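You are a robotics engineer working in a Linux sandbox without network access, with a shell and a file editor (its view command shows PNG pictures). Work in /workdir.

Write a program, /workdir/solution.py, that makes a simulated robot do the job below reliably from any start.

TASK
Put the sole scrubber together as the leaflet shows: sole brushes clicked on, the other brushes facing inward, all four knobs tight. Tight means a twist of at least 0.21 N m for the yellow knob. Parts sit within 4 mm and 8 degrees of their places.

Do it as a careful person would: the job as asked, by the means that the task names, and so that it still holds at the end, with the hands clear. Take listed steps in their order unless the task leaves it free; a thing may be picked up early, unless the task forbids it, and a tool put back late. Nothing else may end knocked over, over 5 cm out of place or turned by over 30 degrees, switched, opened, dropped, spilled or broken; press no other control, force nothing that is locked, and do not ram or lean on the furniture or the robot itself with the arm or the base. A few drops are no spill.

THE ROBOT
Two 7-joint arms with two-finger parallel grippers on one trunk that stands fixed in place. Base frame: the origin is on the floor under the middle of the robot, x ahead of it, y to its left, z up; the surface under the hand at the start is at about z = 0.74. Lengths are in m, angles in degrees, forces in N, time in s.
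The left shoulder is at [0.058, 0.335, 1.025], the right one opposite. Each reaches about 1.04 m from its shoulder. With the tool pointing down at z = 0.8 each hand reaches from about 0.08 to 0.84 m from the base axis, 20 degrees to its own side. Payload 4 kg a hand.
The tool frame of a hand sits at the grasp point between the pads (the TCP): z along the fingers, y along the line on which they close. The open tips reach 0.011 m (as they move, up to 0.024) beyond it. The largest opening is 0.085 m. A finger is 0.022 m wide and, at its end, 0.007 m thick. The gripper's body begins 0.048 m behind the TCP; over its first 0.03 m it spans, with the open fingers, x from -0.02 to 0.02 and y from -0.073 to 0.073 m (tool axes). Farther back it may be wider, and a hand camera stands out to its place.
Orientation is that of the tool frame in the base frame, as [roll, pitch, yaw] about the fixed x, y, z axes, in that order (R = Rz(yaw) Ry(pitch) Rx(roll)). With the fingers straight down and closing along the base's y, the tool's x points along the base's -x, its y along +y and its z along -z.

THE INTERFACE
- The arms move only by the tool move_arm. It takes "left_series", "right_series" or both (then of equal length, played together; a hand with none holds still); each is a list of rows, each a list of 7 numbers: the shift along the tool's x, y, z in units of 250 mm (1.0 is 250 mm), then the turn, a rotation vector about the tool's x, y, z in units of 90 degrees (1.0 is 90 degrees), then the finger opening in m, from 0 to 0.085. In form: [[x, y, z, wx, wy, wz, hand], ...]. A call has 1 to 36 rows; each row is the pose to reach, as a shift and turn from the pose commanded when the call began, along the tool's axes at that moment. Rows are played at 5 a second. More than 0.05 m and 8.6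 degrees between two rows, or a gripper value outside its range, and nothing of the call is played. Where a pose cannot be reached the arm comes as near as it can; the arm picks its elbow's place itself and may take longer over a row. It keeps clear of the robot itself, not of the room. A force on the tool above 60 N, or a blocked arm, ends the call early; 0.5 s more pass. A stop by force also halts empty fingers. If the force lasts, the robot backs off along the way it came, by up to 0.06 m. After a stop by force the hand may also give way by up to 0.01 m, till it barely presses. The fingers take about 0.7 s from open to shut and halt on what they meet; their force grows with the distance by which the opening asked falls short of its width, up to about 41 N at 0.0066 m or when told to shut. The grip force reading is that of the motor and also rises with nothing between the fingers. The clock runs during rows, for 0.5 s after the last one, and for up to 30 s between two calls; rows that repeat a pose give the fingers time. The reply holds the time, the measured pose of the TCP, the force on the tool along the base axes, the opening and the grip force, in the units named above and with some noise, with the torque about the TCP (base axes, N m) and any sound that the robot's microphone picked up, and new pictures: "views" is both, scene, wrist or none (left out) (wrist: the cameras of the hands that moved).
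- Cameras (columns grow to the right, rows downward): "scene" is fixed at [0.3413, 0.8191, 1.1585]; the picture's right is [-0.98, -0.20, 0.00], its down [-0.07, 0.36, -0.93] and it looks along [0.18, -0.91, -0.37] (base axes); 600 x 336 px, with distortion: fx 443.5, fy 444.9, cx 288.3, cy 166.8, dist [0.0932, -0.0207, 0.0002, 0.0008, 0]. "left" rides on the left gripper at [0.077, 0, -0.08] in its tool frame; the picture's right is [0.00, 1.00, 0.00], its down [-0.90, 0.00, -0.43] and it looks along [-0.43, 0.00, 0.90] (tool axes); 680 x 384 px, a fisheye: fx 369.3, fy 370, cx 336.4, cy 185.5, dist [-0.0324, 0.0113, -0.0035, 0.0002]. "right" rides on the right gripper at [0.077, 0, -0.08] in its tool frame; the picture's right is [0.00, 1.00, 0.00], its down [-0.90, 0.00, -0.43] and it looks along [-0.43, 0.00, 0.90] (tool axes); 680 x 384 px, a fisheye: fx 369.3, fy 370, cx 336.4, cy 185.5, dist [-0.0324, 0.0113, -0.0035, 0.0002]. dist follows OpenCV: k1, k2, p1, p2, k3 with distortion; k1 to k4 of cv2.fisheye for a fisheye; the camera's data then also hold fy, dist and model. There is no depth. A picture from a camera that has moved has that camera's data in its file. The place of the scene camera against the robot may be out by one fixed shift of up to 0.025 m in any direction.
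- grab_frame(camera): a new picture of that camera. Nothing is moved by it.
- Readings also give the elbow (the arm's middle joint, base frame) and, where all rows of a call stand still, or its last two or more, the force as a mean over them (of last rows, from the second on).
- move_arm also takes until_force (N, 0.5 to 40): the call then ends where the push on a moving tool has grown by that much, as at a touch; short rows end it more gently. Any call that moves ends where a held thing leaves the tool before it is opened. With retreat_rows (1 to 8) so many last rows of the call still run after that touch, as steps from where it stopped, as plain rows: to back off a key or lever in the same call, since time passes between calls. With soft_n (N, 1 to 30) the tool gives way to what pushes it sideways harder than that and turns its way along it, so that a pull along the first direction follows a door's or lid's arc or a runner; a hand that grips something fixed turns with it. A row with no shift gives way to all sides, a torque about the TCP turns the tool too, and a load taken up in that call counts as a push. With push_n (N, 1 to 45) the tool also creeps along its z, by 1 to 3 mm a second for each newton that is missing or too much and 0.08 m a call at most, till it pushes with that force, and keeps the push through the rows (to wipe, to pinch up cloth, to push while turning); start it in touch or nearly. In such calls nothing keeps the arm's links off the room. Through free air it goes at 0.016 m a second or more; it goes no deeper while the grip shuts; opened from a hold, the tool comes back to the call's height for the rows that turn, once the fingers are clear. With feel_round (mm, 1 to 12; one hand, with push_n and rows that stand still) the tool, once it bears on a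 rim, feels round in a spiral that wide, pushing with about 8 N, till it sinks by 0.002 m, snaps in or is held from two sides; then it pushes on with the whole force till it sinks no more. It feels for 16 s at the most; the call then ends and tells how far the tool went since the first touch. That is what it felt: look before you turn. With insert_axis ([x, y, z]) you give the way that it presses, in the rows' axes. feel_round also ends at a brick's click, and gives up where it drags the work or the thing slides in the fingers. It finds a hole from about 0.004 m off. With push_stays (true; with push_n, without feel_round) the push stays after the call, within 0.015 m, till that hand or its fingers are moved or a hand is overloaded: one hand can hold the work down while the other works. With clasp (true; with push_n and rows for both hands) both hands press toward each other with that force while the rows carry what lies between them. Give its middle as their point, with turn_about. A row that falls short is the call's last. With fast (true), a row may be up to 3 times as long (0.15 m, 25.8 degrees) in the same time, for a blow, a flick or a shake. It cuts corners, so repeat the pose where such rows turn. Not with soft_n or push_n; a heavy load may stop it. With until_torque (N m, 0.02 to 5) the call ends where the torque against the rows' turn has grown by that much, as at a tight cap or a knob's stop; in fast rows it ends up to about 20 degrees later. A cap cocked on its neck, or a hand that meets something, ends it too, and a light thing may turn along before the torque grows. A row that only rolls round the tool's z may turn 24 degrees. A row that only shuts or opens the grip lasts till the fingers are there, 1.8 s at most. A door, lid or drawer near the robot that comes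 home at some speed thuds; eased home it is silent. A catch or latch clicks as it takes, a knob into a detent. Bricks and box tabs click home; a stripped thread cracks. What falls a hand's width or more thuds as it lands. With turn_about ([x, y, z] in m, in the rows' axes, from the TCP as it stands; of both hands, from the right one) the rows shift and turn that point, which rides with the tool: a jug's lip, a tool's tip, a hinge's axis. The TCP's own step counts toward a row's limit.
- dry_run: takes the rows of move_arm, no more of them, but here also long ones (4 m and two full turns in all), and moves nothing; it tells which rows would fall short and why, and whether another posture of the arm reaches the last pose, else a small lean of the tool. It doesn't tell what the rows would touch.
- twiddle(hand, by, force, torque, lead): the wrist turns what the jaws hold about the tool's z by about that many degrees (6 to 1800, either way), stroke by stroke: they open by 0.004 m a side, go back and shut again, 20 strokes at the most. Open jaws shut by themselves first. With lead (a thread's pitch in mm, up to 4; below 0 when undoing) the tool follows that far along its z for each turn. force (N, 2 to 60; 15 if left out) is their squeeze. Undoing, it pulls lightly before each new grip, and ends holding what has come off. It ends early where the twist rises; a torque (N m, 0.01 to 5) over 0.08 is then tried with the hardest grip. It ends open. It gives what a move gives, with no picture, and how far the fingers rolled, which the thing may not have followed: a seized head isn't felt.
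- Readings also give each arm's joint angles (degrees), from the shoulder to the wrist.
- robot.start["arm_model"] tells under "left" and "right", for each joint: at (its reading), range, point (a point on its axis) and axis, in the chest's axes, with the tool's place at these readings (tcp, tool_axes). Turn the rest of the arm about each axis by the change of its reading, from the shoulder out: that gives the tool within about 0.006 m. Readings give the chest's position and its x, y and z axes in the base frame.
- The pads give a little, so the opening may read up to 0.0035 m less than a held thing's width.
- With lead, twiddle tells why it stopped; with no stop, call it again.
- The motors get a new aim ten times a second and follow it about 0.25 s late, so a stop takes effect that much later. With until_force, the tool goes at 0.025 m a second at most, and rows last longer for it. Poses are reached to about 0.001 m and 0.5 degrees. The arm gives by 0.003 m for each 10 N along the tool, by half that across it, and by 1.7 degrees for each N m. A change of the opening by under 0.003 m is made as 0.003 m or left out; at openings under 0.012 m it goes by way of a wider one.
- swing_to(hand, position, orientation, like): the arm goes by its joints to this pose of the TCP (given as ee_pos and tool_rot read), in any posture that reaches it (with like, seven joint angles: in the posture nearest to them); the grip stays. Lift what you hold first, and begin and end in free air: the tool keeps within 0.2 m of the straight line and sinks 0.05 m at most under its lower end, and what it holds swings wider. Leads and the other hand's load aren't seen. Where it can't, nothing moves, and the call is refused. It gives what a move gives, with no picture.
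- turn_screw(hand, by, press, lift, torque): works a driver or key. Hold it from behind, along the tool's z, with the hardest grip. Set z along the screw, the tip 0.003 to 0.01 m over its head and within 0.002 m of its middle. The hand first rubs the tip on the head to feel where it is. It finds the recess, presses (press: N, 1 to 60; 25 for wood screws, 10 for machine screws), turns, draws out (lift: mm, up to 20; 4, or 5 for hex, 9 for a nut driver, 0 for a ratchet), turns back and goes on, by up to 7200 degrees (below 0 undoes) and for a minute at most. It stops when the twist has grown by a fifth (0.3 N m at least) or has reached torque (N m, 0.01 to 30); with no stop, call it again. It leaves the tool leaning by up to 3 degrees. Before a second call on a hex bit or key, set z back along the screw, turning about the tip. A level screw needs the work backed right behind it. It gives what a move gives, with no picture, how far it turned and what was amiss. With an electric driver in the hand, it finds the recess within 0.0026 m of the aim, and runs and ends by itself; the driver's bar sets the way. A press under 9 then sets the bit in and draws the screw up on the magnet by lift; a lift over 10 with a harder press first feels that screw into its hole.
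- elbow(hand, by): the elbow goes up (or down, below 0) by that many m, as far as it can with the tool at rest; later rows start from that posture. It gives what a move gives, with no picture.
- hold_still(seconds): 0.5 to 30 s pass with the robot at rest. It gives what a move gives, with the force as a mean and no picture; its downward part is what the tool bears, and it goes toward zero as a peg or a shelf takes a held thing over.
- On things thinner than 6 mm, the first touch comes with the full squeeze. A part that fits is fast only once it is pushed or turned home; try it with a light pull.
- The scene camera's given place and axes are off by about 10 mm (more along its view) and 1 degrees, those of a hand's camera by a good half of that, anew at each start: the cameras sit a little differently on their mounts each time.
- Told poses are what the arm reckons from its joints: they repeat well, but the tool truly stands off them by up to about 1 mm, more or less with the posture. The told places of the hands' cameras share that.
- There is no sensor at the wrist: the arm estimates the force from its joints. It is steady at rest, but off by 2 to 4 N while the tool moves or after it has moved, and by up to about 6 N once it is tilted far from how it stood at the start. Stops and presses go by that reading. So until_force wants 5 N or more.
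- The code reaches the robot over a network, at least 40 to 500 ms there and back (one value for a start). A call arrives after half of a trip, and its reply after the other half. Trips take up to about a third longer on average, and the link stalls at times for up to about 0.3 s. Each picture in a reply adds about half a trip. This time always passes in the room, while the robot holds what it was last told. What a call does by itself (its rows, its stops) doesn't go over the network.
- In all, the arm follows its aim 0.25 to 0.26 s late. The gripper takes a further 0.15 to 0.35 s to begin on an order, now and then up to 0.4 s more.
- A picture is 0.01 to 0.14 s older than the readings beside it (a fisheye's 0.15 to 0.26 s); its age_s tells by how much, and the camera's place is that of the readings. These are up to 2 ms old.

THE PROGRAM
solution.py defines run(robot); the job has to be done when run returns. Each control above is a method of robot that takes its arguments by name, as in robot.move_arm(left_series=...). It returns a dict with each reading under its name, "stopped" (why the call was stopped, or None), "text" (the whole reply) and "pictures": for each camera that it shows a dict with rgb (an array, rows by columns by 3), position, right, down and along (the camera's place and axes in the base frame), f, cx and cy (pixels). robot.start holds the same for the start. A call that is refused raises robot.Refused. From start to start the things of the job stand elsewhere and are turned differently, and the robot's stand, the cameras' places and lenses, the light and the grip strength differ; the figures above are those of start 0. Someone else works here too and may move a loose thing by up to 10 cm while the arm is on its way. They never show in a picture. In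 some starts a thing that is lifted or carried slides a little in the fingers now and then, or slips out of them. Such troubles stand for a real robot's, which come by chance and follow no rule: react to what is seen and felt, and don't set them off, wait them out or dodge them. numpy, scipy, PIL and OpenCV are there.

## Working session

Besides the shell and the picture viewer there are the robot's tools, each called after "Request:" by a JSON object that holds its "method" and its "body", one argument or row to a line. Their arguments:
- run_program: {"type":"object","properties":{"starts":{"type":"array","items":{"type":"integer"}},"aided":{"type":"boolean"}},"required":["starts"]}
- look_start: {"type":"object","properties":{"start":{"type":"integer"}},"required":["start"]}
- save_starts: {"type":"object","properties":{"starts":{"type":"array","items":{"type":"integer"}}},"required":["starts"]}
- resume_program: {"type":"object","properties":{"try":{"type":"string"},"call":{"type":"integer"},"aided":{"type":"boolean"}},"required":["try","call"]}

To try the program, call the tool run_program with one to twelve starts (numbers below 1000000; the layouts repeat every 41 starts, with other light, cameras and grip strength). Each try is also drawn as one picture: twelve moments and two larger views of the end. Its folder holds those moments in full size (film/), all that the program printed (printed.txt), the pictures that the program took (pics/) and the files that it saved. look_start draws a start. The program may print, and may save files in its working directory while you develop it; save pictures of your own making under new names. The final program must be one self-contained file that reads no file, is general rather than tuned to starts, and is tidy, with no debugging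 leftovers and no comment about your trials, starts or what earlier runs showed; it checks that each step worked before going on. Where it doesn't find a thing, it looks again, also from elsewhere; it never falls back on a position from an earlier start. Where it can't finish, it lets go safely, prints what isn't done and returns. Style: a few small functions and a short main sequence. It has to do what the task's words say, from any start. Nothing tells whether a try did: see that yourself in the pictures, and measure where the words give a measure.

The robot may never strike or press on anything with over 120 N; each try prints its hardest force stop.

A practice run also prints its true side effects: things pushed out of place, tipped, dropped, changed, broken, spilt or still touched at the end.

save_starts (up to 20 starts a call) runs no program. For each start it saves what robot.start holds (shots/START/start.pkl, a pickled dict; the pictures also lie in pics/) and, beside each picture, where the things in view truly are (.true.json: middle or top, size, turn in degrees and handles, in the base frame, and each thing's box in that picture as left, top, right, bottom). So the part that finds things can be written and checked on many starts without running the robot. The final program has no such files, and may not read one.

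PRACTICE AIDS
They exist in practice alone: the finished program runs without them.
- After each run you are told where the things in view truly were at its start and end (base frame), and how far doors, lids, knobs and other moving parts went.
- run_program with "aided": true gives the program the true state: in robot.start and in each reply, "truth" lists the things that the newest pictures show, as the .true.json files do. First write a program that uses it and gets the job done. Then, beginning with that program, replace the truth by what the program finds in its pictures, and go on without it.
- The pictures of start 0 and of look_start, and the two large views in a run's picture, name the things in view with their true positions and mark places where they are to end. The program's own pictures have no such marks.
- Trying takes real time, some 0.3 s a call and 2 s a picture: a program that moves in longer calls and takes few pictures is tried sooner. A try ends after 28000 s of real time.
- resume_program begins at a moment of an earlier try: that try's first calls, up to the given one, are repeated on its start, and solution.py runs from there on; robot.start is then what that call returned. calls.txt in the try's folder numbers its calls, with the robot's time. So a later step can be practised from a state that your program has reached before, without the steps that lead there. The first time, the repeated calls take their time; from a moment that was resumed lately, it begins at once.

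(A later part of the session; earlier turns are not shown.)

```bash
cd /workdir && wc -l src/*.py && cat src/g_job.py
```

```text
  102 src/a_head.py
  206 src/b_parts.py
  333 src/c_vision.py
  182 src/d_arm.py
  235 src/e_plan.py
  120 src/f_bench.py
  360 src/g_job.py
 1538 total
# ---------------------------------------------------------------- handling

def approach(bench, arm, part, grip):
    """Brings the open fingers close before a grip on a part, correcting the part's pose by sight."""
    arm.spread(grip.opening)
    overview = bench.look_from(arm, backed(part.frame @ grip.frame, 0.055))
    bench.check(part, [overview])
    arm.move(arm.above(backed(part.frame @ grip.frame, 0.055), HOVER))
    arm.move(backed(part.frame @ grip.frame, 0.055))
    bench.check(part, [overview, arm.look()], (8, 5, 3))
    arm.move(backed(part.frame @ grip.frame, 0.04))


def straddle(arm, toe, grip):
    """Gets the fingers over the toe brush's whole length: one pushes its foot while the other comes down past its head."""
    def stage(push, lean, height):
        tool = turned(shifted(grip.frame, Y * 0.004), -X, lean, Y * (TOE_BACK - 0.005))
        return toe.frame @ shifted(tool, (0, height, push))

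    arm.move(stage(-0.005, 10, 0.015))
    require(not arm.feel(stage(-0.005, 10, 0)), 'a finger landed on something by the toe brush')
    arm.move(stage(0.003, 10, 0), 0.002)
    arm.follow([stage(0.003 * (1 + share), 10 * (1 - share), 0) for share in np.linspace(0.05, 1, 20)], until_force=15)
    arm.feel(stage(0.006, 0, -0.004), 15)


def pick(bench, part, way):
    arm, grip, part.frame = way.arm, way.grip, way.frame
    bench.loose.remove(part)
    arm.mishaps.append(part.frame @ grip.frame)
    approach(bench, arm, part, grip)
    if grip.width == WIDEST:
        straddle(arm, part, grip)
    else:
        arm.reach_for(part, grip)
    arm.grasp(part, grip)
    arm.mishaps.pop()
    arm.rise()


def check_in_hand(bench, arm, view):
    """Notes it if the held part has slid aside or, as only the other hand's camera shows well, sunk or pivoted."""
    part, seen, reaches = arm.part, Part(arm.part.kind, arm.part.frame), (40, 30, 20, 12, 7, 4, 3)
    if view.lens is not arm.lens:
        correct(seen, [view], bench.things + [arm.gripper()], reaches, ways_of(arm.tool, [0, 2, 4]))
    elif part.kind != SLEEVE:
        correct(seen, [view], bench.things, reaches, ways_of(arm.tool, [0, 2]))
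        seen.frame[2, 3] = part.frame[2, 3]
    if norm(seen.middle - part.middle) > 0.0025 or turn_between(seen.frame, part.frame) > 1.5:
        part.frame, arm.hold = seen.frame, inv(arm.tool) @ seen.frame


def show(bench, arm):
    """Holds a brush before the other hand's camera, to see how it lies between the pads."""
    if arm.part.kind not in (KNOB, SLEEVE):
        viewer = bench.other(arm)
        bench.send(arm, pose((0.58, 0.03 * arm.sign, 0.99), rot(X, -22 * arm.sign) @ down(0)))
        viewer.swing(backed(pose(arm.part.middle, rot(X, 45 * arm.sign) @ down(0)), 0.19))
        check_in_hand(bench, arm, viewer.look())


def take_over(taker, giver, grip):
    """Closes in on the part in the other hand, correcting its place by sight, and grips it."""
    part, views = giver.part, []
    for distance in (0.11, 0.055):
        taker.move(backed(part.frame @ grip.frame, distance))
        views.append(taker.look())
        correct(part, views, [giver.gripper()], (14, 9, 5, 3), ways_of(taker.tool, [0, 1]))
    taker.move(backed(part.frame @ grip.frame, 0.04))
    taker.reach_for(part, grip)
    taker.grasp(part, grip)


def hand_over(bench, giver, put):
    """Passes the held part to the other arm in mid-air."""
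    taker, grip = put.arm, put.grip
    show(bench, giver)
    frame = meeting(giver, inv(giver.hold), taker, grip.frame)[1]
    require(frame is not None, f'the hands cannot meet on the {giver.part.kind}')
    beside = shifted(backed(frame @ grip.frame, 0.13), Y * taker.sign * 0.1)
    bench.send(giver, frame @ inv(giver.hold))
    taker.spread(grip.opening)
    taker.swing(beside)
    try:
        take_over(taker, giver, grip)
    except Trouble:
        taker.move(backed(taker.tool, 0.05))
        taker.move(beside)
        raise
    giver.let_go(0.014)
    giver.move(backed(giver.tool, 0.05), 0.005)
    giver.move(shifted(backed(giver.tool, 0.05), Y * giver.sign * 0.1))


def put_down(bench, arm, base, shunned=()):
    """Lowers the held part onto a handy place, clear of the scrubber with its base at that pose, and lets go."""
    show(bench, arm)
    holds = [Way(cost, arm, arm.grip._replace(frame=backed(inv(arm.hold), slack)), None) for cost, slack in ((0, 0), (5, 0.01))]
    place, best = removal(bench, arm.part.kind, holds, base, shunned)
    require(best, f'there is no room to put the {arm.part.kind} down')
    goal = best.put.frame @ inv(arm.hold)
    bench.send(arm, goal)
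    arm.move(arm.above(goal, HOVER))
    arm.move(shifted(goal, UP * 0.04))
    arm.feel(shifted(goal, -UP * 0.012))
    landed = gap(arm.tool, goal) < 0.01
    arm.let_go(0.012)
    arm.move(backed(arm.tool, 0.03), 0.01)
    arm.rise()
    require(landed, f'the {place.kind} did not come down as it should')
    bench.loose.append(place)
    return place


def relocate(bench, part, base):
    """Carries a part to a better place, and tells whether there is one."""
    picks = sorted(pick_ways(bench.arms, part, bench.things), key=lambda way: way.cost)
    former = Part(part.kind, part.frame)
    best = removal(bench, part.kind, picks, base, [former])[1]
    if best:
        pick(bench, part, best.pick)
        if toppled(put_down(bench, best.pick.arm, base, [former])):
            take_stock(bench)
    return bool(best)


def slide(bench, part, shift, arm, tool):
    """Lays the shut fingertips on a part, slides it along, and looks where it has got to."""
    arm.spread(0)
    bench.send(arm, tool)
    arm.move(arm.above(tool, HOVER))
    arm.move(shifted(tool, UP * 0.02))
    if arm.feel(shifted(tool, -UP * 0.025), stride=0.002):
        arm.follow(arm.line(shifted(arm.tool, shift + unit(shift) * 0.003), 0.002), push_n=7)
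    arm.move(shifted(arm.tool, UP * 0.03), 0.01)
    take_stock(bench)


def make_room(bench, parts, base):
    """Moves one of these parts elsewhere, or else what keeps the fingers off it."""
    part = first_to_move(bench, parts)
    if not (part and relocate(bench, part, base)):
        slide(bench, *best_slide(bench, parts))


def base_grips(bench, shift):
    """Grips to draw the base by: on the middle stud of its near end or, once that is covered, on the brush there."""
    if bench.filled:
        return [grip._replace(frame=LEAFLET[0].frame @ grip.frame) for grip in pinches(CREAM, 0)]
    stud = min(np.array(STUDS) / 1000, key=lambda stud: carry(bench.base.frame, (*stud, 0))[0])
    frames = [pose((*stud, 0.0395), down(yaw)) for yaw in (0, 90, 180, 270)]
    return [Grip(frame, 0.008, 0.03, 3 - 3 * abs((bench.base.frame @ frame)[:3, 1] @ unit(shift)), 'mount')
            for frame in frames]


def drag_base(bench, shift):
    base, handle = bench.base, Part(BASE, bench.base.frame)
    way = cheapest(ways(bench.arms, handle, base_grips(bench, shift), bench.things))
    require(way, 'the base cannot be gripped')
    arm, grip = way.arm, way.grip
    approach(bench, arm, base, grip)
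    arm.reach_for(base, grip)
    arm.grasp(handle, grip)
    start, arm.part = arm.tool, None
    arm.feel(shifted(start, shift), 38)
    arm.feel(shifted(start, shift + unit(shift) * 0.004), 38)
    base.frame = shifted(base.frame, (arm.tool - start)[:3, 3] * (1, 1, 0))
    arm.let_go(0.02)
    arm.rise(TRANSIT)
    bench.check(base, [arm.look()], (30, 20, 12, 7, 4, 3))


def bring_base_near(bench):
    """The knobs can only be turned from straight above, so a base that stands too far off is drawn nearer."""
    for _ in range(12):
        if within_reach(bench.arms, bench.base):
            return
        shift = base_shift(bench)
        ahead = ahead_of(bench.base, shift, bench.loose)
        if ahead:
            make_room(bench, ahead, Part(BASE, shifted(bench.base.frame, shift)))
        else:
            drag_base(bench, shift)
    raise Trouble('the base is still out of reach')


# ---------------------------------------------------------------- assembling

def on_post(arm):
    """Whether the held knob has no play from side to side, as on its thread; it ends in the middle of any play."""
    start, stops = arm.tool, []
    for side in (0.009, -0.009):
        arm.feel(shifted(start, start[:3, 0] * side), stride=0.002)
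        stops.append(arm.tool[:3, 3])
    arm.move(pose(np.mean(stops, 0), start[:3, :3]), 0.002)
    return norm(stops[0] - stops[1]) < 0.0008 and tilt(arm.tool) > 175


def click_on(arm, goal):
    """Presses the held sole brush onto its studs, feeling round for them if need be; tells whether it clicked."""
    arm.heard = ''
    for options in ({}, {'feel_round': 5}, {}):
        arm.feel(lowered(arm.tool, goal))
        arm.press(30, **options)
        if 'snap' in arm.heard:
            return True
    return False


def lowered(tool, goal):
    """The pose straight below the tool, a little deeper than the goal."""
    return shifted(tool, UP * (goal[2, 3] - 0.01 - tool[2, 3]))


def slide_on(arm, goal):
    """Lowers the held part onto its posts or into its slot, feeling round where it catches; tells whether it is home."""
    kind = arm.part.kind
    touched = arm.feel(shifted(arm.tool, -UP * 0.016), stride=0.001)
    for searches_left in (2, 1, 0):
        touched, height = touched or arm.feel(lowered(arm.tool, goal)), arm.tool[2, 3]
        if not touched or norm((arm.tool - goal)[:2, 3]) > 0.009 or turn_between(arm.tool, goal) > 6:
            return False
        if height - goal[2, 3] < (0.006 if kind == TOE else 0.011) and (kind != KNOB or on_post(arm)):
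            return True
        if not (searches_left and (arm.press(8, feel_round=4) or arm.tool[2, 3] < height - 0.02)):
            return False
        touched = False


def tighten(arm, height):
    """Runs the knob in the fingers down its thread till the twist is well over what counts as tight."""
    start, arm.part = np.r_[arm.tool[:2, 3], height], None
    for turns in range(1, 11):
        arm.heard = ''
        stopped = arm.call('twiddle', hand=arm.side, by=360, force=15, torque=0.45, lead=LEAD * 1000)
        arm.opening = arm.width
        if 'torque asked for' in stopped:
            return turns
        require('thud' not in arm.heard, 'a knob came off its post')
        arm.feel(pose(start - UP * LEAD * min(turns, 5), down(heading(arm.tool))), stride=0.002)
    raise Trouble('a knob does not get tight')


def finish_step(bench, seat, arm):
    """Lets go of a part in its seat; a knob is tightened first, and a brush that does not click is looked at."""
    if seat.kind == KNOB:
        tighten(arm, (bench.seated(seat).frame @ arm.grip.frame)[2, 3])
    else:
        arm.let_go()
    if seat.kind in (TOE, SIDE):
        arm.move(backed(arm.tool, 0.06), 0.01)
        seen = bench.seated(seat)
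        fit([seen], [arm.look()], bench.things, (20, 14, 9, 5, 3), freedom=ways_of(seen.frame, [0, 1, 3, 5]))
        miss = norm(seen.corners - bench.seated(seat).corners, axis=1).max()
        require(seen.match > 0.3 and miss < 0.011, f'the {seat.kind} is not where it should be')
    bench.filled.append(seat)
    bench.begun = None
    arm.rise()


def mount(bench, seat, way):
    """Takes the held part to its seat, lines it up by sight and puts it in."""
    arm, place = way.arm, inv(bench.base.frame) @ way.frame

    def goal(height=0.0):
        tool = bench.base.frame @ place @ inv(arm.hold)
        room = hand(tool, arm.width).distance(points_near(tool[:3, 3], bench.things))
        require(room > -0.002, f'the {seat.kind} has slid too far between the pads')
        return shifted(tool, UP * height)

    for attempt in range(4):
        if attempt or seat.kind == TOE:
            show(bench, arm)
        overview = bench.look_from(arm, goal())
        bench.check(bench.base, [overview])
        bench.begun = seat
        arm.move(arm.above(goal(), HOVER))
        arm.move(goal(seat.slide + 0.014))
        view = arm.look()
        check_in_hand(bench, arm, view)
        correct(bench.base, [overview, view], bench.things + [arm.part], (8, 5, 3))
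        arm.move(goal(seat.slide + 0.01))
        if (click_on if seat.kind in (CREAM, BLACK) else slide_on)(arm, goal()):
            return finish_step(bench, seat, arm)
        arm.move(shifted(arm.tool, UP * (goal(seat.slide + 0.014) - arm.tool)[2, 3]), 0.01)
    raise Trouble(f'the {seat.kind} does not go into its place')


def resume_step(bench):
    """A part that has gone missing by its seat may be in it: it is felt for there, and its step is finished."""
    seat, bench.begun = bench.begun, None
    way = seat and bench.missing(seat.kind) and cheapest(seat_ways(bench.arms, seat, bench.base, bench.things))
    if way:
        arm, part, tool = way.arm, Part(seat.kind, way.frame), way.frame @ way.grip.frame
        arm.spread(way.grip.opening)
        bench.send(arm, tool)
        arm.move(arm.above(tool, HOVER + 0.02))
        arm.reach_for(part, way.grip)
        arm.grasp(part, way.grip)
        bench.begun = seat
        if seat.kind in (KNOB, SLEEVE):
            finish_step(bench, seat, arm)
        else:
            mount(bench, seat, way)


def fill_next_seat(bench):
    """Does the leaflet's next step, after moving what hinders it."""
    for _ in range(6):
        best, part, seat = choose(bench) or (None, None, bench.unfilled[0])
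        hindrance = in_the_way(bench, part, seat)
        if best and not hindrance:
            pick(bench, part, best.pick)
            if best.put.arm is not best.pick.arm:
                hand_over(bench, best.pick.arm, best.put)
            return mount(bench, seat, best.put)
        make_room(bench, [hindrance] if hindrance else [part for part in bench.loose if part.kind == seat.kind], bench.base)
    raise Trouble(f'there is no way to bring a {seat.kind} to its place')


def free_hands(bench):
    """Takes the hands up, and puts down whatever they hold."""
    for arm in bench.arms:
        if arm.squeezing and not arm.part:
            arm.let_go(0.012)
        arm.rise()
    for arm in bench.arms:
        if arm.part:
            put_down(bench, arm, bench.base)


def assemble(bench):
    free_hands(bench)
    take_stock(bench)
    resume_step(bench)
    bring_base_near(bench)
    while bench.unfilled:
        fill_next_seat(bench)


def clear_off(bench):
    free_hands(bench)
    for arm in bench.arms:
        arm.park()


def persist(robot, bench, work, attempts):
    """Does some work, and begins it anew from where things stand whenever a step does not work out."""
    for _ in range(attempts):
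        try:
            return work(bench)
        except (Trouble, robot.Refused) as trouble:
            print(trouble)


def run(robot):
    bench = Bench(robot)
    persist(robot, bench, assemble, ATTEMPTS)
    persist(robot, bench, clear_off, 3)
    print('Not done: ' + ', '.join(seat.kind for seat in bench.unfilled) if bench.unfilled else 'The scrubber is together.')
```

```bash
cd /workdir && cat src/a_head.py src/b_parts.py src/d_arm.py
```

```text
"""Puts the sole scrubber together with two arms, in the order of its leaflet."""
from collections import namedtuple
from functools import lru_cache
from itertools import islice, permutations, product, takewhile

import cv2
import numpy as np
from numpy.linalg import inv, norm
from scipy.spatial.transform import Rotation

TABLE = 0.74
HOVER = 0.857       # what hangs above this height clears the posts
CARRY = 0.87        # parts are carried over the bench at this height
TRANSIT = 0.93      # swings begin and end above this height
WIDEST = 0.085
STEEPEST = 124      # fingers that work on the bench point at least so many degrees away from straight up
LEAD = 0.00125      # how far a knob sinks in a turn
ATTEMPTS = 16
FLOORS = TABLE + np.array([0, 0.014, 0.047])      # the table, the base's plate, the bristles of the sole brushes on it
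X, Y, UP = np.eye(3)
ANY_WAY = np.eye(6)      # the three shifts and three turns that a fit may make
ON_TABLE, NO_WAY = ANY_WAY[:, [0, 1, 5]], ANY_WAY[:, :0]


class Trouble(Exception):
    """A step did not work out."""


def require(condition, complaint):
    if not condition:
        raise Trouble(complaint)


# ---------------------------------------------------------------- geometry

def unit(vector):
    return np.asarray(vector, float) / max(norm(vector), 1e-9)


def rot(axis, degrees):
    return cv2.Rodrigues(unit(axis) * np.radians(degrees))[0]


def pose(position=(0, 0, 0), turn=np.eye(3)):
    matrix = np.eye(4)
    matrix[:3, :3], matrix[:3, 3] = turn, position
    return matrix


def carry(frame, points):
    return np.asarray(points) @ frame[:3, :3].T + frame[:3, 3]


def shifted(frame, shift):
    return pose(frame[:3, 3] + shift, frame[:3, :3])


def backed(tool, distance):
    return shifted(tool, -distance * tool[:3, 2])


def turned(frame, axis, degrees, about):
    """The frame turned round an axis through a point."""
    return pose(about, rot(axis, degrees)) @ shifted(frame, -about)


def turn_between(a, b):
    return np.degrees(norm(cv2.Rodrigues(a[:3, :3].T @ b[:3, :3])[0]))


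def between(a, b, share):
    """The pose that share of the way from one pose to another."""
    turn = cv2.Rodrigues(a[:3, :3].T @ b[:3, :3])[0]
    return pose(a[:3, 3] * (1 - share) + b[:3, 3] * share, a[:3, :3] @ cv2.Rodrigues(turn * share)[0])


def gap(a, b):
    return norm(a[:3, 3] - b[:3, 3])


def tilt(frame):
    return np.degrees(np.arccos(np.clip(frame[2, 2], -1, 1)))


def heading(frame):
    return np.degrees(np.arctan2(frame[1, 0], frame[0, 0]))


def down(yaw, pitch=0.0):
    """Fingers down, camera on the side of yaw, fingertips leaning toward that side by pitch."""
    return rot(UP, yaw) @ np.diag([1.0, -1.0, -1.0]) @ rot(Y, pitch)


def ways_of(tool, numbers):
    """Some of the shifts along a tool's axes (0 to 2) and of the turns round them (3 to 5)."""
    return np.kron(np.eye(2), tool[:3, :3])[:, numbers]


def ramp(value, low, high):
    return np.clip((value - low) / (high - low), 0, 1)


# ---------------------------------------------------------------- the parts

class Solid:
    """An upright prism of one colour; its size and the middle of its underside are given in mm."""

    def __init__(self, colour, size, foot=(0, 0, 0), sides=4, facing=0):
        self.colour, self.half, self.facing = colour, np.array(size) / 2000, facing
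        self.middle = np.array(foot) / 1000 + UP * self.half[2]
        angles = (np.arange(sides) + (sides == 4) / 2) * 2 * np.pi / sides
        ring = np.c_[np.cos(angles), np.sin(angles), 0 * angles] * (2 ** 0.5 if sides == 4 else 1)
        self.corners = self.middle + np.r_[ring - UP, ring + UP] * self.half
        grid = np.array(list(product(*(np.linspace(-1, 1, int(length / 6) + 2) for length in size))))
        skin = grid[np.abs(grid).max(1) == 1]
        if sides != 4:
            skin[:, :2] /= np.maximum(norm(skin[:, :2], axis=1), 1)[:, None]
        self.skin = self.middle + skin * self.half


def spot(colour, diameter, place):
    """A round patch on the top of a part or, at height 0, on its underside."""
    return Solid(colour, (diameter, diameter, 0), place, 12, 1 if place[2] else -1)


POSTS = [(x, y) for y in (40, -64) for x in (-94.5, 94.5)]
STUDS = [(0, 33), (0, -57)]
MODELS = {
    'base': [Solid('green', (224, 220, 13)), Solid('green', (111, 26, 39), (0, 93, 0)),
             spot('hole', 12, (-47, -98, 13.5)), spot('hole', 12, (47, -98, 13.5)), spot('pale', 14, (0, -98, 13.5)),
             *[Solid(None, (8, 8, 104), (x, y, 0)) for x, y in POSTS]],
    'holder': [Solid('black', (108, 30, 20))],
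    'cream sole brush': [Solid('cream', (29, 150, 14)), Solid('cream', (24, 145, 21), (0, 0, 12))],
    'black sole brush': [Solid('black', (29, 150, 13)), Solid('black', (23, 143, 21), (0, 0, 12))],
    'toe brush': [Solid('wood', (90, 13, 85)), Solid('red', (76, 18, 37), (0, -15.5, 42))],
    'sleeve': [spot('bore', 11, (0, 0, 38)), Solid(None, (20, 20, 38), sides=12)],
    'side brush': [Solid('wood', (22, 147, 39.5), (-14, 0, 0)), Solid('blue', (27, 136, 31), (11, 0, 4)),
                   *[spot('hole', 11, (-14, y, z)) for y in (-52, 52) for z in (0, 39.5)]],
    'knob': [Solid('yellow', (33, 33, 12), (0, 0, 7), 6), Solid('yellow', (21, 21, 7), sides=12),
             spot('hole', 9, (0, 0, 19)), spot('hole', 9, (0, 0, 0))],
}
BASE, HOLDER, CREAM, BLACK, TOE, SLEEVE, SIDE, KNOB = MODELS
FALLEN_SLEEVE = [Solid('shine', (13, 13, 38), (-4, 0, 0), 12), MODELS[SLEEVE][1]]      # it mirrors the ceiling
PERIOD = {HOLDER: 180, CREAM: 180, BLACK: 180, SLEEVE: 30, KNOB: 60}      # a turn that leaves it looking the same

# The leaflet: each part, its place on the base, and how far it slides down into that place.
Seat = namedtuple('Seat', 'kind frame slide')
LEAFLET = [Seat(kind, pose(np.array(place) / 1000, rot(UP, yaw)), slide / 1000) for kind, place, yaw, slide in [
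    (CREAM, (0, -12, 14), 0, 7),
    *[(BLACK, (x, -12, 14), 0, 7) for x in (47, -47)],
    (TOE, (0, 93, 18), 0, 22),
    *[(SLEEVE, (x, y, 14), 0, 90) for x, y in POSTS],
    *[(SIDE, (x, -12, 53), yaw, 51) for x, yaw in ((80.5, 180), (-80.5, 0))],
    *[(KNOB, (x, y, 100), 0, 4) for x, y in POSTS]]]


class Part:
    """A thing of a kind at a pose, and how many points of its outline were shown and hit when it was last seen."""

    def __init__(self, kind, frame, shape=None):
        self.kind, self.frame, self.shape = kind, frame, shape or MODELS[kind]
        self.hits = self.shown = 0

    @property
    def solids(self):
        return FALLEN_SLEEVE if self.kind == SLEEVE and self.frame[2, 2] < 0.7 else self.shape

    @property
    def match(self):
        return self.hits / max(self.shown, 1)

    @property
    def corners(self):
        return carry(self.frame, np.vstack([solid.corners for solid in self.solids]))

    @property
    def skin(self):
        return carry(self.frame, np.vstack([solid.skin for solid in self.solids if not solid.facing]))

    @property
    def middle(self):
        corners = self.corners
        return (corners.min(0) + corners.max(0)) / 2

    def distance(self, points):
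        """How near the points come to the boxes round its solids; below 0 inside."""
        local = self.frame[:3, :3].T @ np.reshape(points - self.frame[:3, 3], (-1, 3)).T
        return min((np.abs(local - solid.middle[:, None]) - solid.half[:, None]).max(0).min(initial=1)
                   for solid in self.solids)


def resting(kind, turn, place=(0, 0), floor=TABLE):
    """A part turned like that, on a floor (a toe brush only stands in its holder) with its middle over place."""
    part = Part(kind, pose(turn=turn))
    floor += 0.0035 * (kind == TOE and tilt(part.frame) < 1)
    part.frame[:3, 3] = *(place[:2] - part.middle[:2]), floor - part.corners[:, 2].min()
    return part


def toppled(part):
    return tilt(part.frame) > 35


def twins(kind, frame):
    """The poses in which a part lies just as it does in this one."""
    frames = [frame @ pose(turn=rot(UP, turn)) for turn in range(0, 360, PERIOD.get(kind, 360))]
    if kind in (SLEEVE, SIDE) and abs(frame[2, 2]) < 0.7:
        frames += [twin @ turned(np.eye(4), X, 180, UP * 0.0195) for twin in frames]
    return frames


def finger_reach(opening):
    """How far the fingertips stand beyond the TCP."""
    return 0.057 * np.sqrt(1 - ((opening / 2 - 0.0055) / 0.057) ** 2) - 0.033


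@lru_cache(maxsize=None)
def hand_solids(millimetres):
    """Boxes round a gripper at that opening: six for the fingers, then its palm, wrist and camera."""
    half, tip = millimetres / 2, finger_reach(millimetres / 1000) * 1000
    knuckle = max(half + 32, 50)
    finger = [(22, half + 9, tip - 20, tip), (24, half + 15, tip - 40, tip - 20), (38, knuckle, -48, tip - 40)]
    return [*[Solid(None, (width, outer - half, front - back), (0, side * (outer + half) / 2, back))
              for width, outer, back, front in finger for side in (1, -1)],
            Solid(None, (40, 2 * max(knuckle, 60), 120), (0, 0, -168)),
            Solid(None, (84, 84, 180), (0, 0, -248)), Solid(None, (60, 50, 62), (70, 0, -130))]


def hand(tool, opening):
    return Part('hand', tool, hand_solids(round(opening * 1000)))


# ---------------------------------------------------------------- rests and grips

# A way to lie on the table, upright first: the part's turn, the solids that show from above, and how to pinch it:
# the hand's yaw, the width between the pads, how high the fingertips end, and where, from the part's middle (mm).
Rest = namedtuple('Rest', 'turn telling yaw width lowest places', defaults=[(0,), 0, 0, 0, ()])
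UPRIGHT, ENDS = np.eye(3), [(0, 48), (0, -48)]
RESTS = {
    BASE: [Rest(UPRIGHT)],
    HOLDER: [Rest(UPRIGHT)],
    CREAM: [Rest(UPRIGHT, (0,), 90, 28, 4, [(0, 0), (0, 12), (0, -12)]),
            Rest(rot(Y, 96), (0, 1), 90, 35, 6, ENDS), Rest(rot(Y, 180), (0,), 90, 28, 12, ENDS)],
    TOE: [Rest(UPRIGHT, (0, 1), 0, 32, 58, [(x, 0) for x in (0, 20, -20, 31, -31)]),
          Rest(rot(X, 90)), Rest(rot(X, 67)), Rest(rot(X, -90), (0, 1), 0, 37, 15, [(22, 18), (-22, 18)])],
    SLEEVE: [Rest(UPRIGHT, (0,), 0, 20, 21, [(0, 0)]), Rest(rot(Y, 90), (0,), 0, 20, 1.5, [(0, 0)])],
    SIDE: [Rest(UPRIGHT, (0, 1), 90, 50, 12, [(0, 0), (0, 15), (0, -15)]),
           Rest(rot(Y, 90), (0,), 90, 40, 18, ENDS), Rest(rot(Y, -90), (1,), 90, 40, 6, ENDS)],
    KNOB: [Rest(UPRIGHT, (0,), 90, 31, 4, [(0, 0)]), Rest(rot(Y, 63), (0, 1), 0, 31, 2, [(2, 0)]),
           Rest(rot(Y, 90), (0, 1), 0, 31, 1.5, [(7, 0)]), Rest(rot(X, 90), (0, 1), 90, 31, 1.5, [(0, -7)]),
           Rest(rot(Y, 180), (0,), 90, 31, 1.5, [(0, 2), (0, -2)])],
}
RESTS[BLACK] = RESTS[CREAM]
TOE_BACK = 0.007      # from the middle of the toe brush's plate to its back

# A grip: the tool's pose in the part's frame, the width between the pads, the opening on the way in, a cost, what it is
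# good for (to 'mount' the part, to 'pass' it to the other hand, or only to 'move' it), and how the pads square it up.
Grip = namedtuple('Grip', 'frame width opening cost use squaring', defaults=[np.eye(4)])


@lru_cache(maxsize=None)
def pinches(kind, number):
    """Grips from above on a part in one of its rests, straight down or leaning round the line of closing."""
    rest, small = RESTS[kind][number], kind in (KNOB, SLEEVE)
    model, width, grips = resting(kind, rest.turn if small else rest.turn.round()), rest.width / 1000, []
    use, room = ('move' if small else 'pass', 0.014) if number else ('mount', 0.01)
    pitches = (0, 20, -20, 40, -40, 50, -50) if number else (0, 10, -10, 20, -20, 30, -30, 42, -42)
    for pitch, place, flip in product(pitches, rest.places, (0, 180)):
        turn = down(rest.yaw + flip, pitch)
        pad = np.array([*place, rest.lowest + np.abs(turn[2]) @ (11, 0, 10)]) / 1000 + UP * TABLE
        tool = pose(pad - turn[:, 2] * (finger_reach(width) - 0.01), turn)
        if Part('hand', tool, hand_solids(rest.width)[6:]).distance(model.skin) > 0.004:
            frame = inv(model.frame) @ tool
            cost = (180 - tilt(frame)) / 10 if use == 'move' else abs(pitch) / 30 + 0.3 * any(place)
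            grips.append(Grip(frame, width, width + room, cost, use))
    return grips


@lru_cache(maxsize=None)
def makeshifts(kind):
    """Pinches for moving an upright brush that is far off or hemmed in: askew, high up or near an end."""
    grips = []
    for grip, roll in product(pinches(kind, 0)[:2], (10, -10, 20, -20)):
        slope, askew = np.sin(np.radians(abs(roll))), turned(np.eye(4), X, roll, UP * 0.012)
        frame = shifted(grip.frame @ askew, UP * slope * 0.025)
        grips.append(Grip(frame, grip.width + slope * 0.008, grip.opening + slope * 0.03, 2 + abs(roll) / 10, 'move', askew))
    for grip, (along, up) in product(pinches(kind, 0)[::3] if kind != TOE else [], ((0, 0.014), (0.04, 0), (-0.04, 0))):
        grips.append(grip._replace(frame=shifted(grip.frame, (0, along, up)), cost=grip.cost + 2, use='move'))
    return grips


@lru_cache(maxsize=None)
def spans():
    """Grips on the back of the toe brush, across its whole length, which the fingers only just span."""
    return [Grip(pose((x, TOE_BACK - 0.009 + finger_reach(WIDEST), 0.0425), rot(X, -90) @ down(yaw)),
                 WIDEST, WIDEST, 1 + abs(x) * 80, 'pass') for x in (0, 0.008, -0.008, 0.016, -0.016) for yaw in (0, 180)]


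def grips_on(part):
    """The grips of the rest that the part's pose is nearest to."""
    number = int(np.argmax([rest.turn[2] @ part.frame[2, :3] for rest in RESTS[part.kind]]))
    if part.kind in (KNOB, SLEEVE):
        return pinches(part.kind, number)
    if part.kind == TOE and number in (1, 2):
        return spans() + pinches(TOE, 0) + makeshifts(TOE)
    return pinches(part.kind, number) if number else pinches(part.kind, 0) + makeshifts(part.kind)


# ---------------------------------------------------------------- the arms

class Arm:
    UPPER, FORE, HAND, STRETCH, BEND = 0.421, 0.314, 0.31, 0.722, 112

    def __init__(self, robot, side):
        self.robot, self.side, self.sign = robot, side, 1 if side == 'left' else -1
        self.shoulder = np.array([0.06, 0.335 * self.sign, 1.025])
        self.lens, self.opening, self.parked, self.heard = Lens(), WIDEST, False, ''
        self.part = self.grip = self.hold = None      # what it holds, by which grip, and how that lies in the tool
        self.mishaps = []      # poses at which it failed to pick something up
        self.note(robot.start)

    def note(self, reply):
        turn = Rotation.from_euler('xyz', reply[self.side + '_tool_rot'], degrees=True).as_matrix()
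        self.tool, self.width = pose(reply[self.side + '_ee_pos'], turn), reply[self.side + '_grip_width']
        self.heard += ' '.join(line for line in reply['text'].splitlines() if line.startswith('heard'))
        if self.part:
            self.part.frame = self.tool @ self.hold

    def call(self, control, **arguments):
        """Runs a control, makes sure that a held part is still there, and returns why it stopped early, if it did."""
        reply = getattr(self.robot, control)(**arguments)
        self.note(reply)
        self.parked, stopped = False, reply['stopped'] or ''
        if self.part and ('left the tool' in stopped or not self.squeezing):
            kind, self.part = self.part.kind, None
            raise Trouble(f'the {kind} slipped out of the fingers')
        return stopped

    @property
    def squeezing(self):
        return self.width > self.opening + 0.0025

    def wrist(self, tool):
        return tool[:3, 3] - self.HAND * tool[:3, 2] - self.shoulder

    def joints(self, tool):
        """The joint angles for a pose, with the elbow up."""
        x, y, z = wrist = self.wrist(tool)
        a, b, c = self.UPPER, self.FORE, norm(wrist)
        bearing, elbow = np.arctan2(y, x), np.arccos(np.clip((c * c - a * a - b * b) / (2 * a * b), -1, 1))
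        lean = np.arccos(z / c) - np.arctan2(b * np.sin(elbow), a + b * np.cos(elbow))
        rest = (rot(UP, np.degrees(bearing)) @ rot(Y, np.degrees(lean + elbow))).T @ tool[:3, :3]
        return np.degrees([-self.sign * bearing, lean, 0, elbow, self.sign * np.arctan2(rest[1, 2], rest[0, 2]),
                           np.arccos(np.clip(rest[2, 2], -1, 1)), self.sign * np.arctan2(-rest[2, 1], rest[2, 0])])

    def leeway(self, tool):
        """How many degrees the joints have to spare at a pose."""
        elbow, roll, bend, twist = np.abs(self.joints(tool)[3:])
        return min(elbow - 21, 140 - elbow, 150 - roll, bend - 15, self.BEND - bend, (165 - twist) / 2)

    def strain(self, tool):
        """Near 0 for an easy pose, 1 at the edge of what the arm can do, and infinite beyond."""
        room = self.leeway(tool) if norm(self.wrist(tool)) < self.STRETCH else 0
        return 1 / (1 + room / 10) if room > 0 else np.inf

    def doubt(self, tool):
        """A cost for each time that a grip failed at about this pose."""
        return 3 * sum(gap(tool, other) < 0.007 and turn_between(tool, other) < 8 for other in self.mishaps)

    def gripper(self):
        return hand(self.tool, self.width)

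    def look(self):
        return View(self.robot.grab_frame(camera=self.side)['pictures'][self.side], self.lens, self.gripper())

    def follow(self, poses, **options):
        """Plays poses of the tool as rows."""
        steps = inv(self.tool) @ np.array(poses)
        turns = Rotation.from_matrix(steps[:, :3, :3]).as_rotvec(degrees=True)
        rows = np.c_[steps[:, :3, 3] / 0.25, turns / 90, np.full(len(steps), self.opening)]
        return self.call('move_arm', **{self.side + '_series': rows.tolist()}, **options)

    def line(self, goal, stride):
        count = int(min(34, max(gap(self.tool, goal) / stride, turn_between(self.tool, goal) / 6))) + 1
        return [between(self.tool, goal, share) for share in np.arange(1, count + 1) / count] + [goal]

    def move(self, goal, stride=0.025):
        """Goes straight to a pose through free air, and once more if it ends beside it."""
        for _ in range(2):
            stopped = self.follow(self.line(goal, stride))
            require(not stopped, f'the {self.side} arm was {stopped}')
            if gap(self.tool, goal) < 0.003:
                break
        require(gap(self.tool, goal) < 0.01, f'the {self.side} arm fell short')

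    def feel(self, goal, force=6, stride=0.004):
        """Goes slowly toward a pose, and tells whether it touched something on the way."""
        return bool(self.follow(self.line(goal, stride), until_force=force))

    def press(self, force, **options):
        """Pushes straight down."""
        return self.follow([self.tool] * 4, push_n=force, insert_axis=(-self.tool[2, :3]).tolist(), **options)

    def fingers(self, opening):
        self.opening = float(np.clip(opening, 0, WIDEST))
        self.follow([self.tool])

    def spread(self, opening):
        if abs(self.opening - opening) > 0.002:
            self.fingers(opening)

    def swing_straight(self, tool):
        angles = Rotation.from_matrix(tool[:3, :3]).as_euler('xyz', degrees=True)
        stopped = self.call('swing_to', hand=self.side, position=tool[:3, 3].tolist(), orientation=angles.tolist(),
                            like=self.joints(tool).tolist())
        require(not stopped, f'the swing of the {self.side} arm was {stopped}')

    def swing(self, tool):
        """Goes to a pose by its joints, by way of an easy pose if there is no direct way."""
        try:
            self.swing_straight(tool)
        except self.robot.Refused:
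            self.swing_straight(pose((0.52, 0.2 * self.sign, 1.06), down(0)))
            self.swing_straight(tool)

    def lowest(self, tool):
        """The height of the lowest point of the hand, and of what it carries, at a pose."""
        things = [hand(tool, self.width)] + ([Part(self.part.kind, tool @ self.hold)] if self.part else [])
        return min(thing.corners[:, 2].min() for thing in things)

    def above(self, tool, height):
        """The pose raised till all that the hand carries is that high; drawn in and straightened if the arm needs it."""
        tool = shifted(tool, UP * max(height - self.lowest(tool), 0))
        wrist = self.wrist(tool)
        excess = norm(wrist[:2]) - np.sqrt((self.STRETCH - 0.0005) ** 2 - wrist[2] ** 2)
        tool = shifted(tool, -unit(wrist * (1, 1, 0)) * max(excess, 0))
        if self.joints(tool)[5] > self.BEND + 1 and tilt(tool) < 175:
            return self.above(turned(tool, np.cross(UP, tool[:3, 2]), 3, tool[:3, 3]), height)
        return tool

    def rise(self, height=CARRY):
        goal = self.above(self.tool, height)
        if goal[2, 3] - self.tool[2, 3] > 0.003:
            self.move(goal)

    def level_way(self, goal):
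        """The stops of a way to a pose that keeps above the posts: straight, or turning another way round."""
        halfway = between(self.tool, goal, 0.5)
        detours = [self.above(turned(halfway, UP, turn, halfway[:3, 3]), CARRY) for turn in (0, 180, 90, -90)]
        for stops in [[goal]] + [[detour, goal] for detour in detours]:
            steps = [between(a, b, share) for a, b in zip([self.tool, *stops], stops) for share in np.linspace(0.05, 1, 20)]
            if all(self.leeway(step) > -2 and self.lowest(step) > HOVER + 0.005 for step in steps):
                return stops
        return []

    def travel(self, tool):
        """Goes up and over to above a pose; a part is carried gently and no higher than need be, if the joints allow it."""
        self.rise()
        stops = self.level_way(self.above(tool, CARRY)) if self.part else []
        for stop in stops:
            self.move(stop)
        if not stops:
            self.rise(TRANSIT)
            self.swing(self.above(tool, TRANSIT))

    def park(self):
        if not self.parked:
            self.travel(pose((0.36, 0.5 * self.sign, 1.1), down(30 * self.sign)))
            self.parked = True

    def reach_for(self, part, grip):
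        goal = part.frame @ grip.frame
        if self.feel(goal) and gap(self.tool, goal) > 0.002:
            self.feel(goal, 8, 0.002)
        require(gap(self.tool, goal) < 0.005, f'the fingers met something by the {part.kind}')

    def grasp(self, part, grip):
        self.fingers(grip.width - 0.012)
        if abs(self.width - grip.width) > (0.004 if grip.use == 'mount' else 0.008):
            self.fingers(grip.opening)
            raise Trouble(f'the fingers did not close on the {part.kind} as they should')
        hold = inv(grip.frame)
        hold[2, 3] = (inv(self.tool) @ part.frame)[2, 3]
        self.part, self.grip, self.hold = part, grip, grip.squaring @ hold

    def let_go(self, room=0.009):
        self.part = None
        self.fingers(self.width + room)
```

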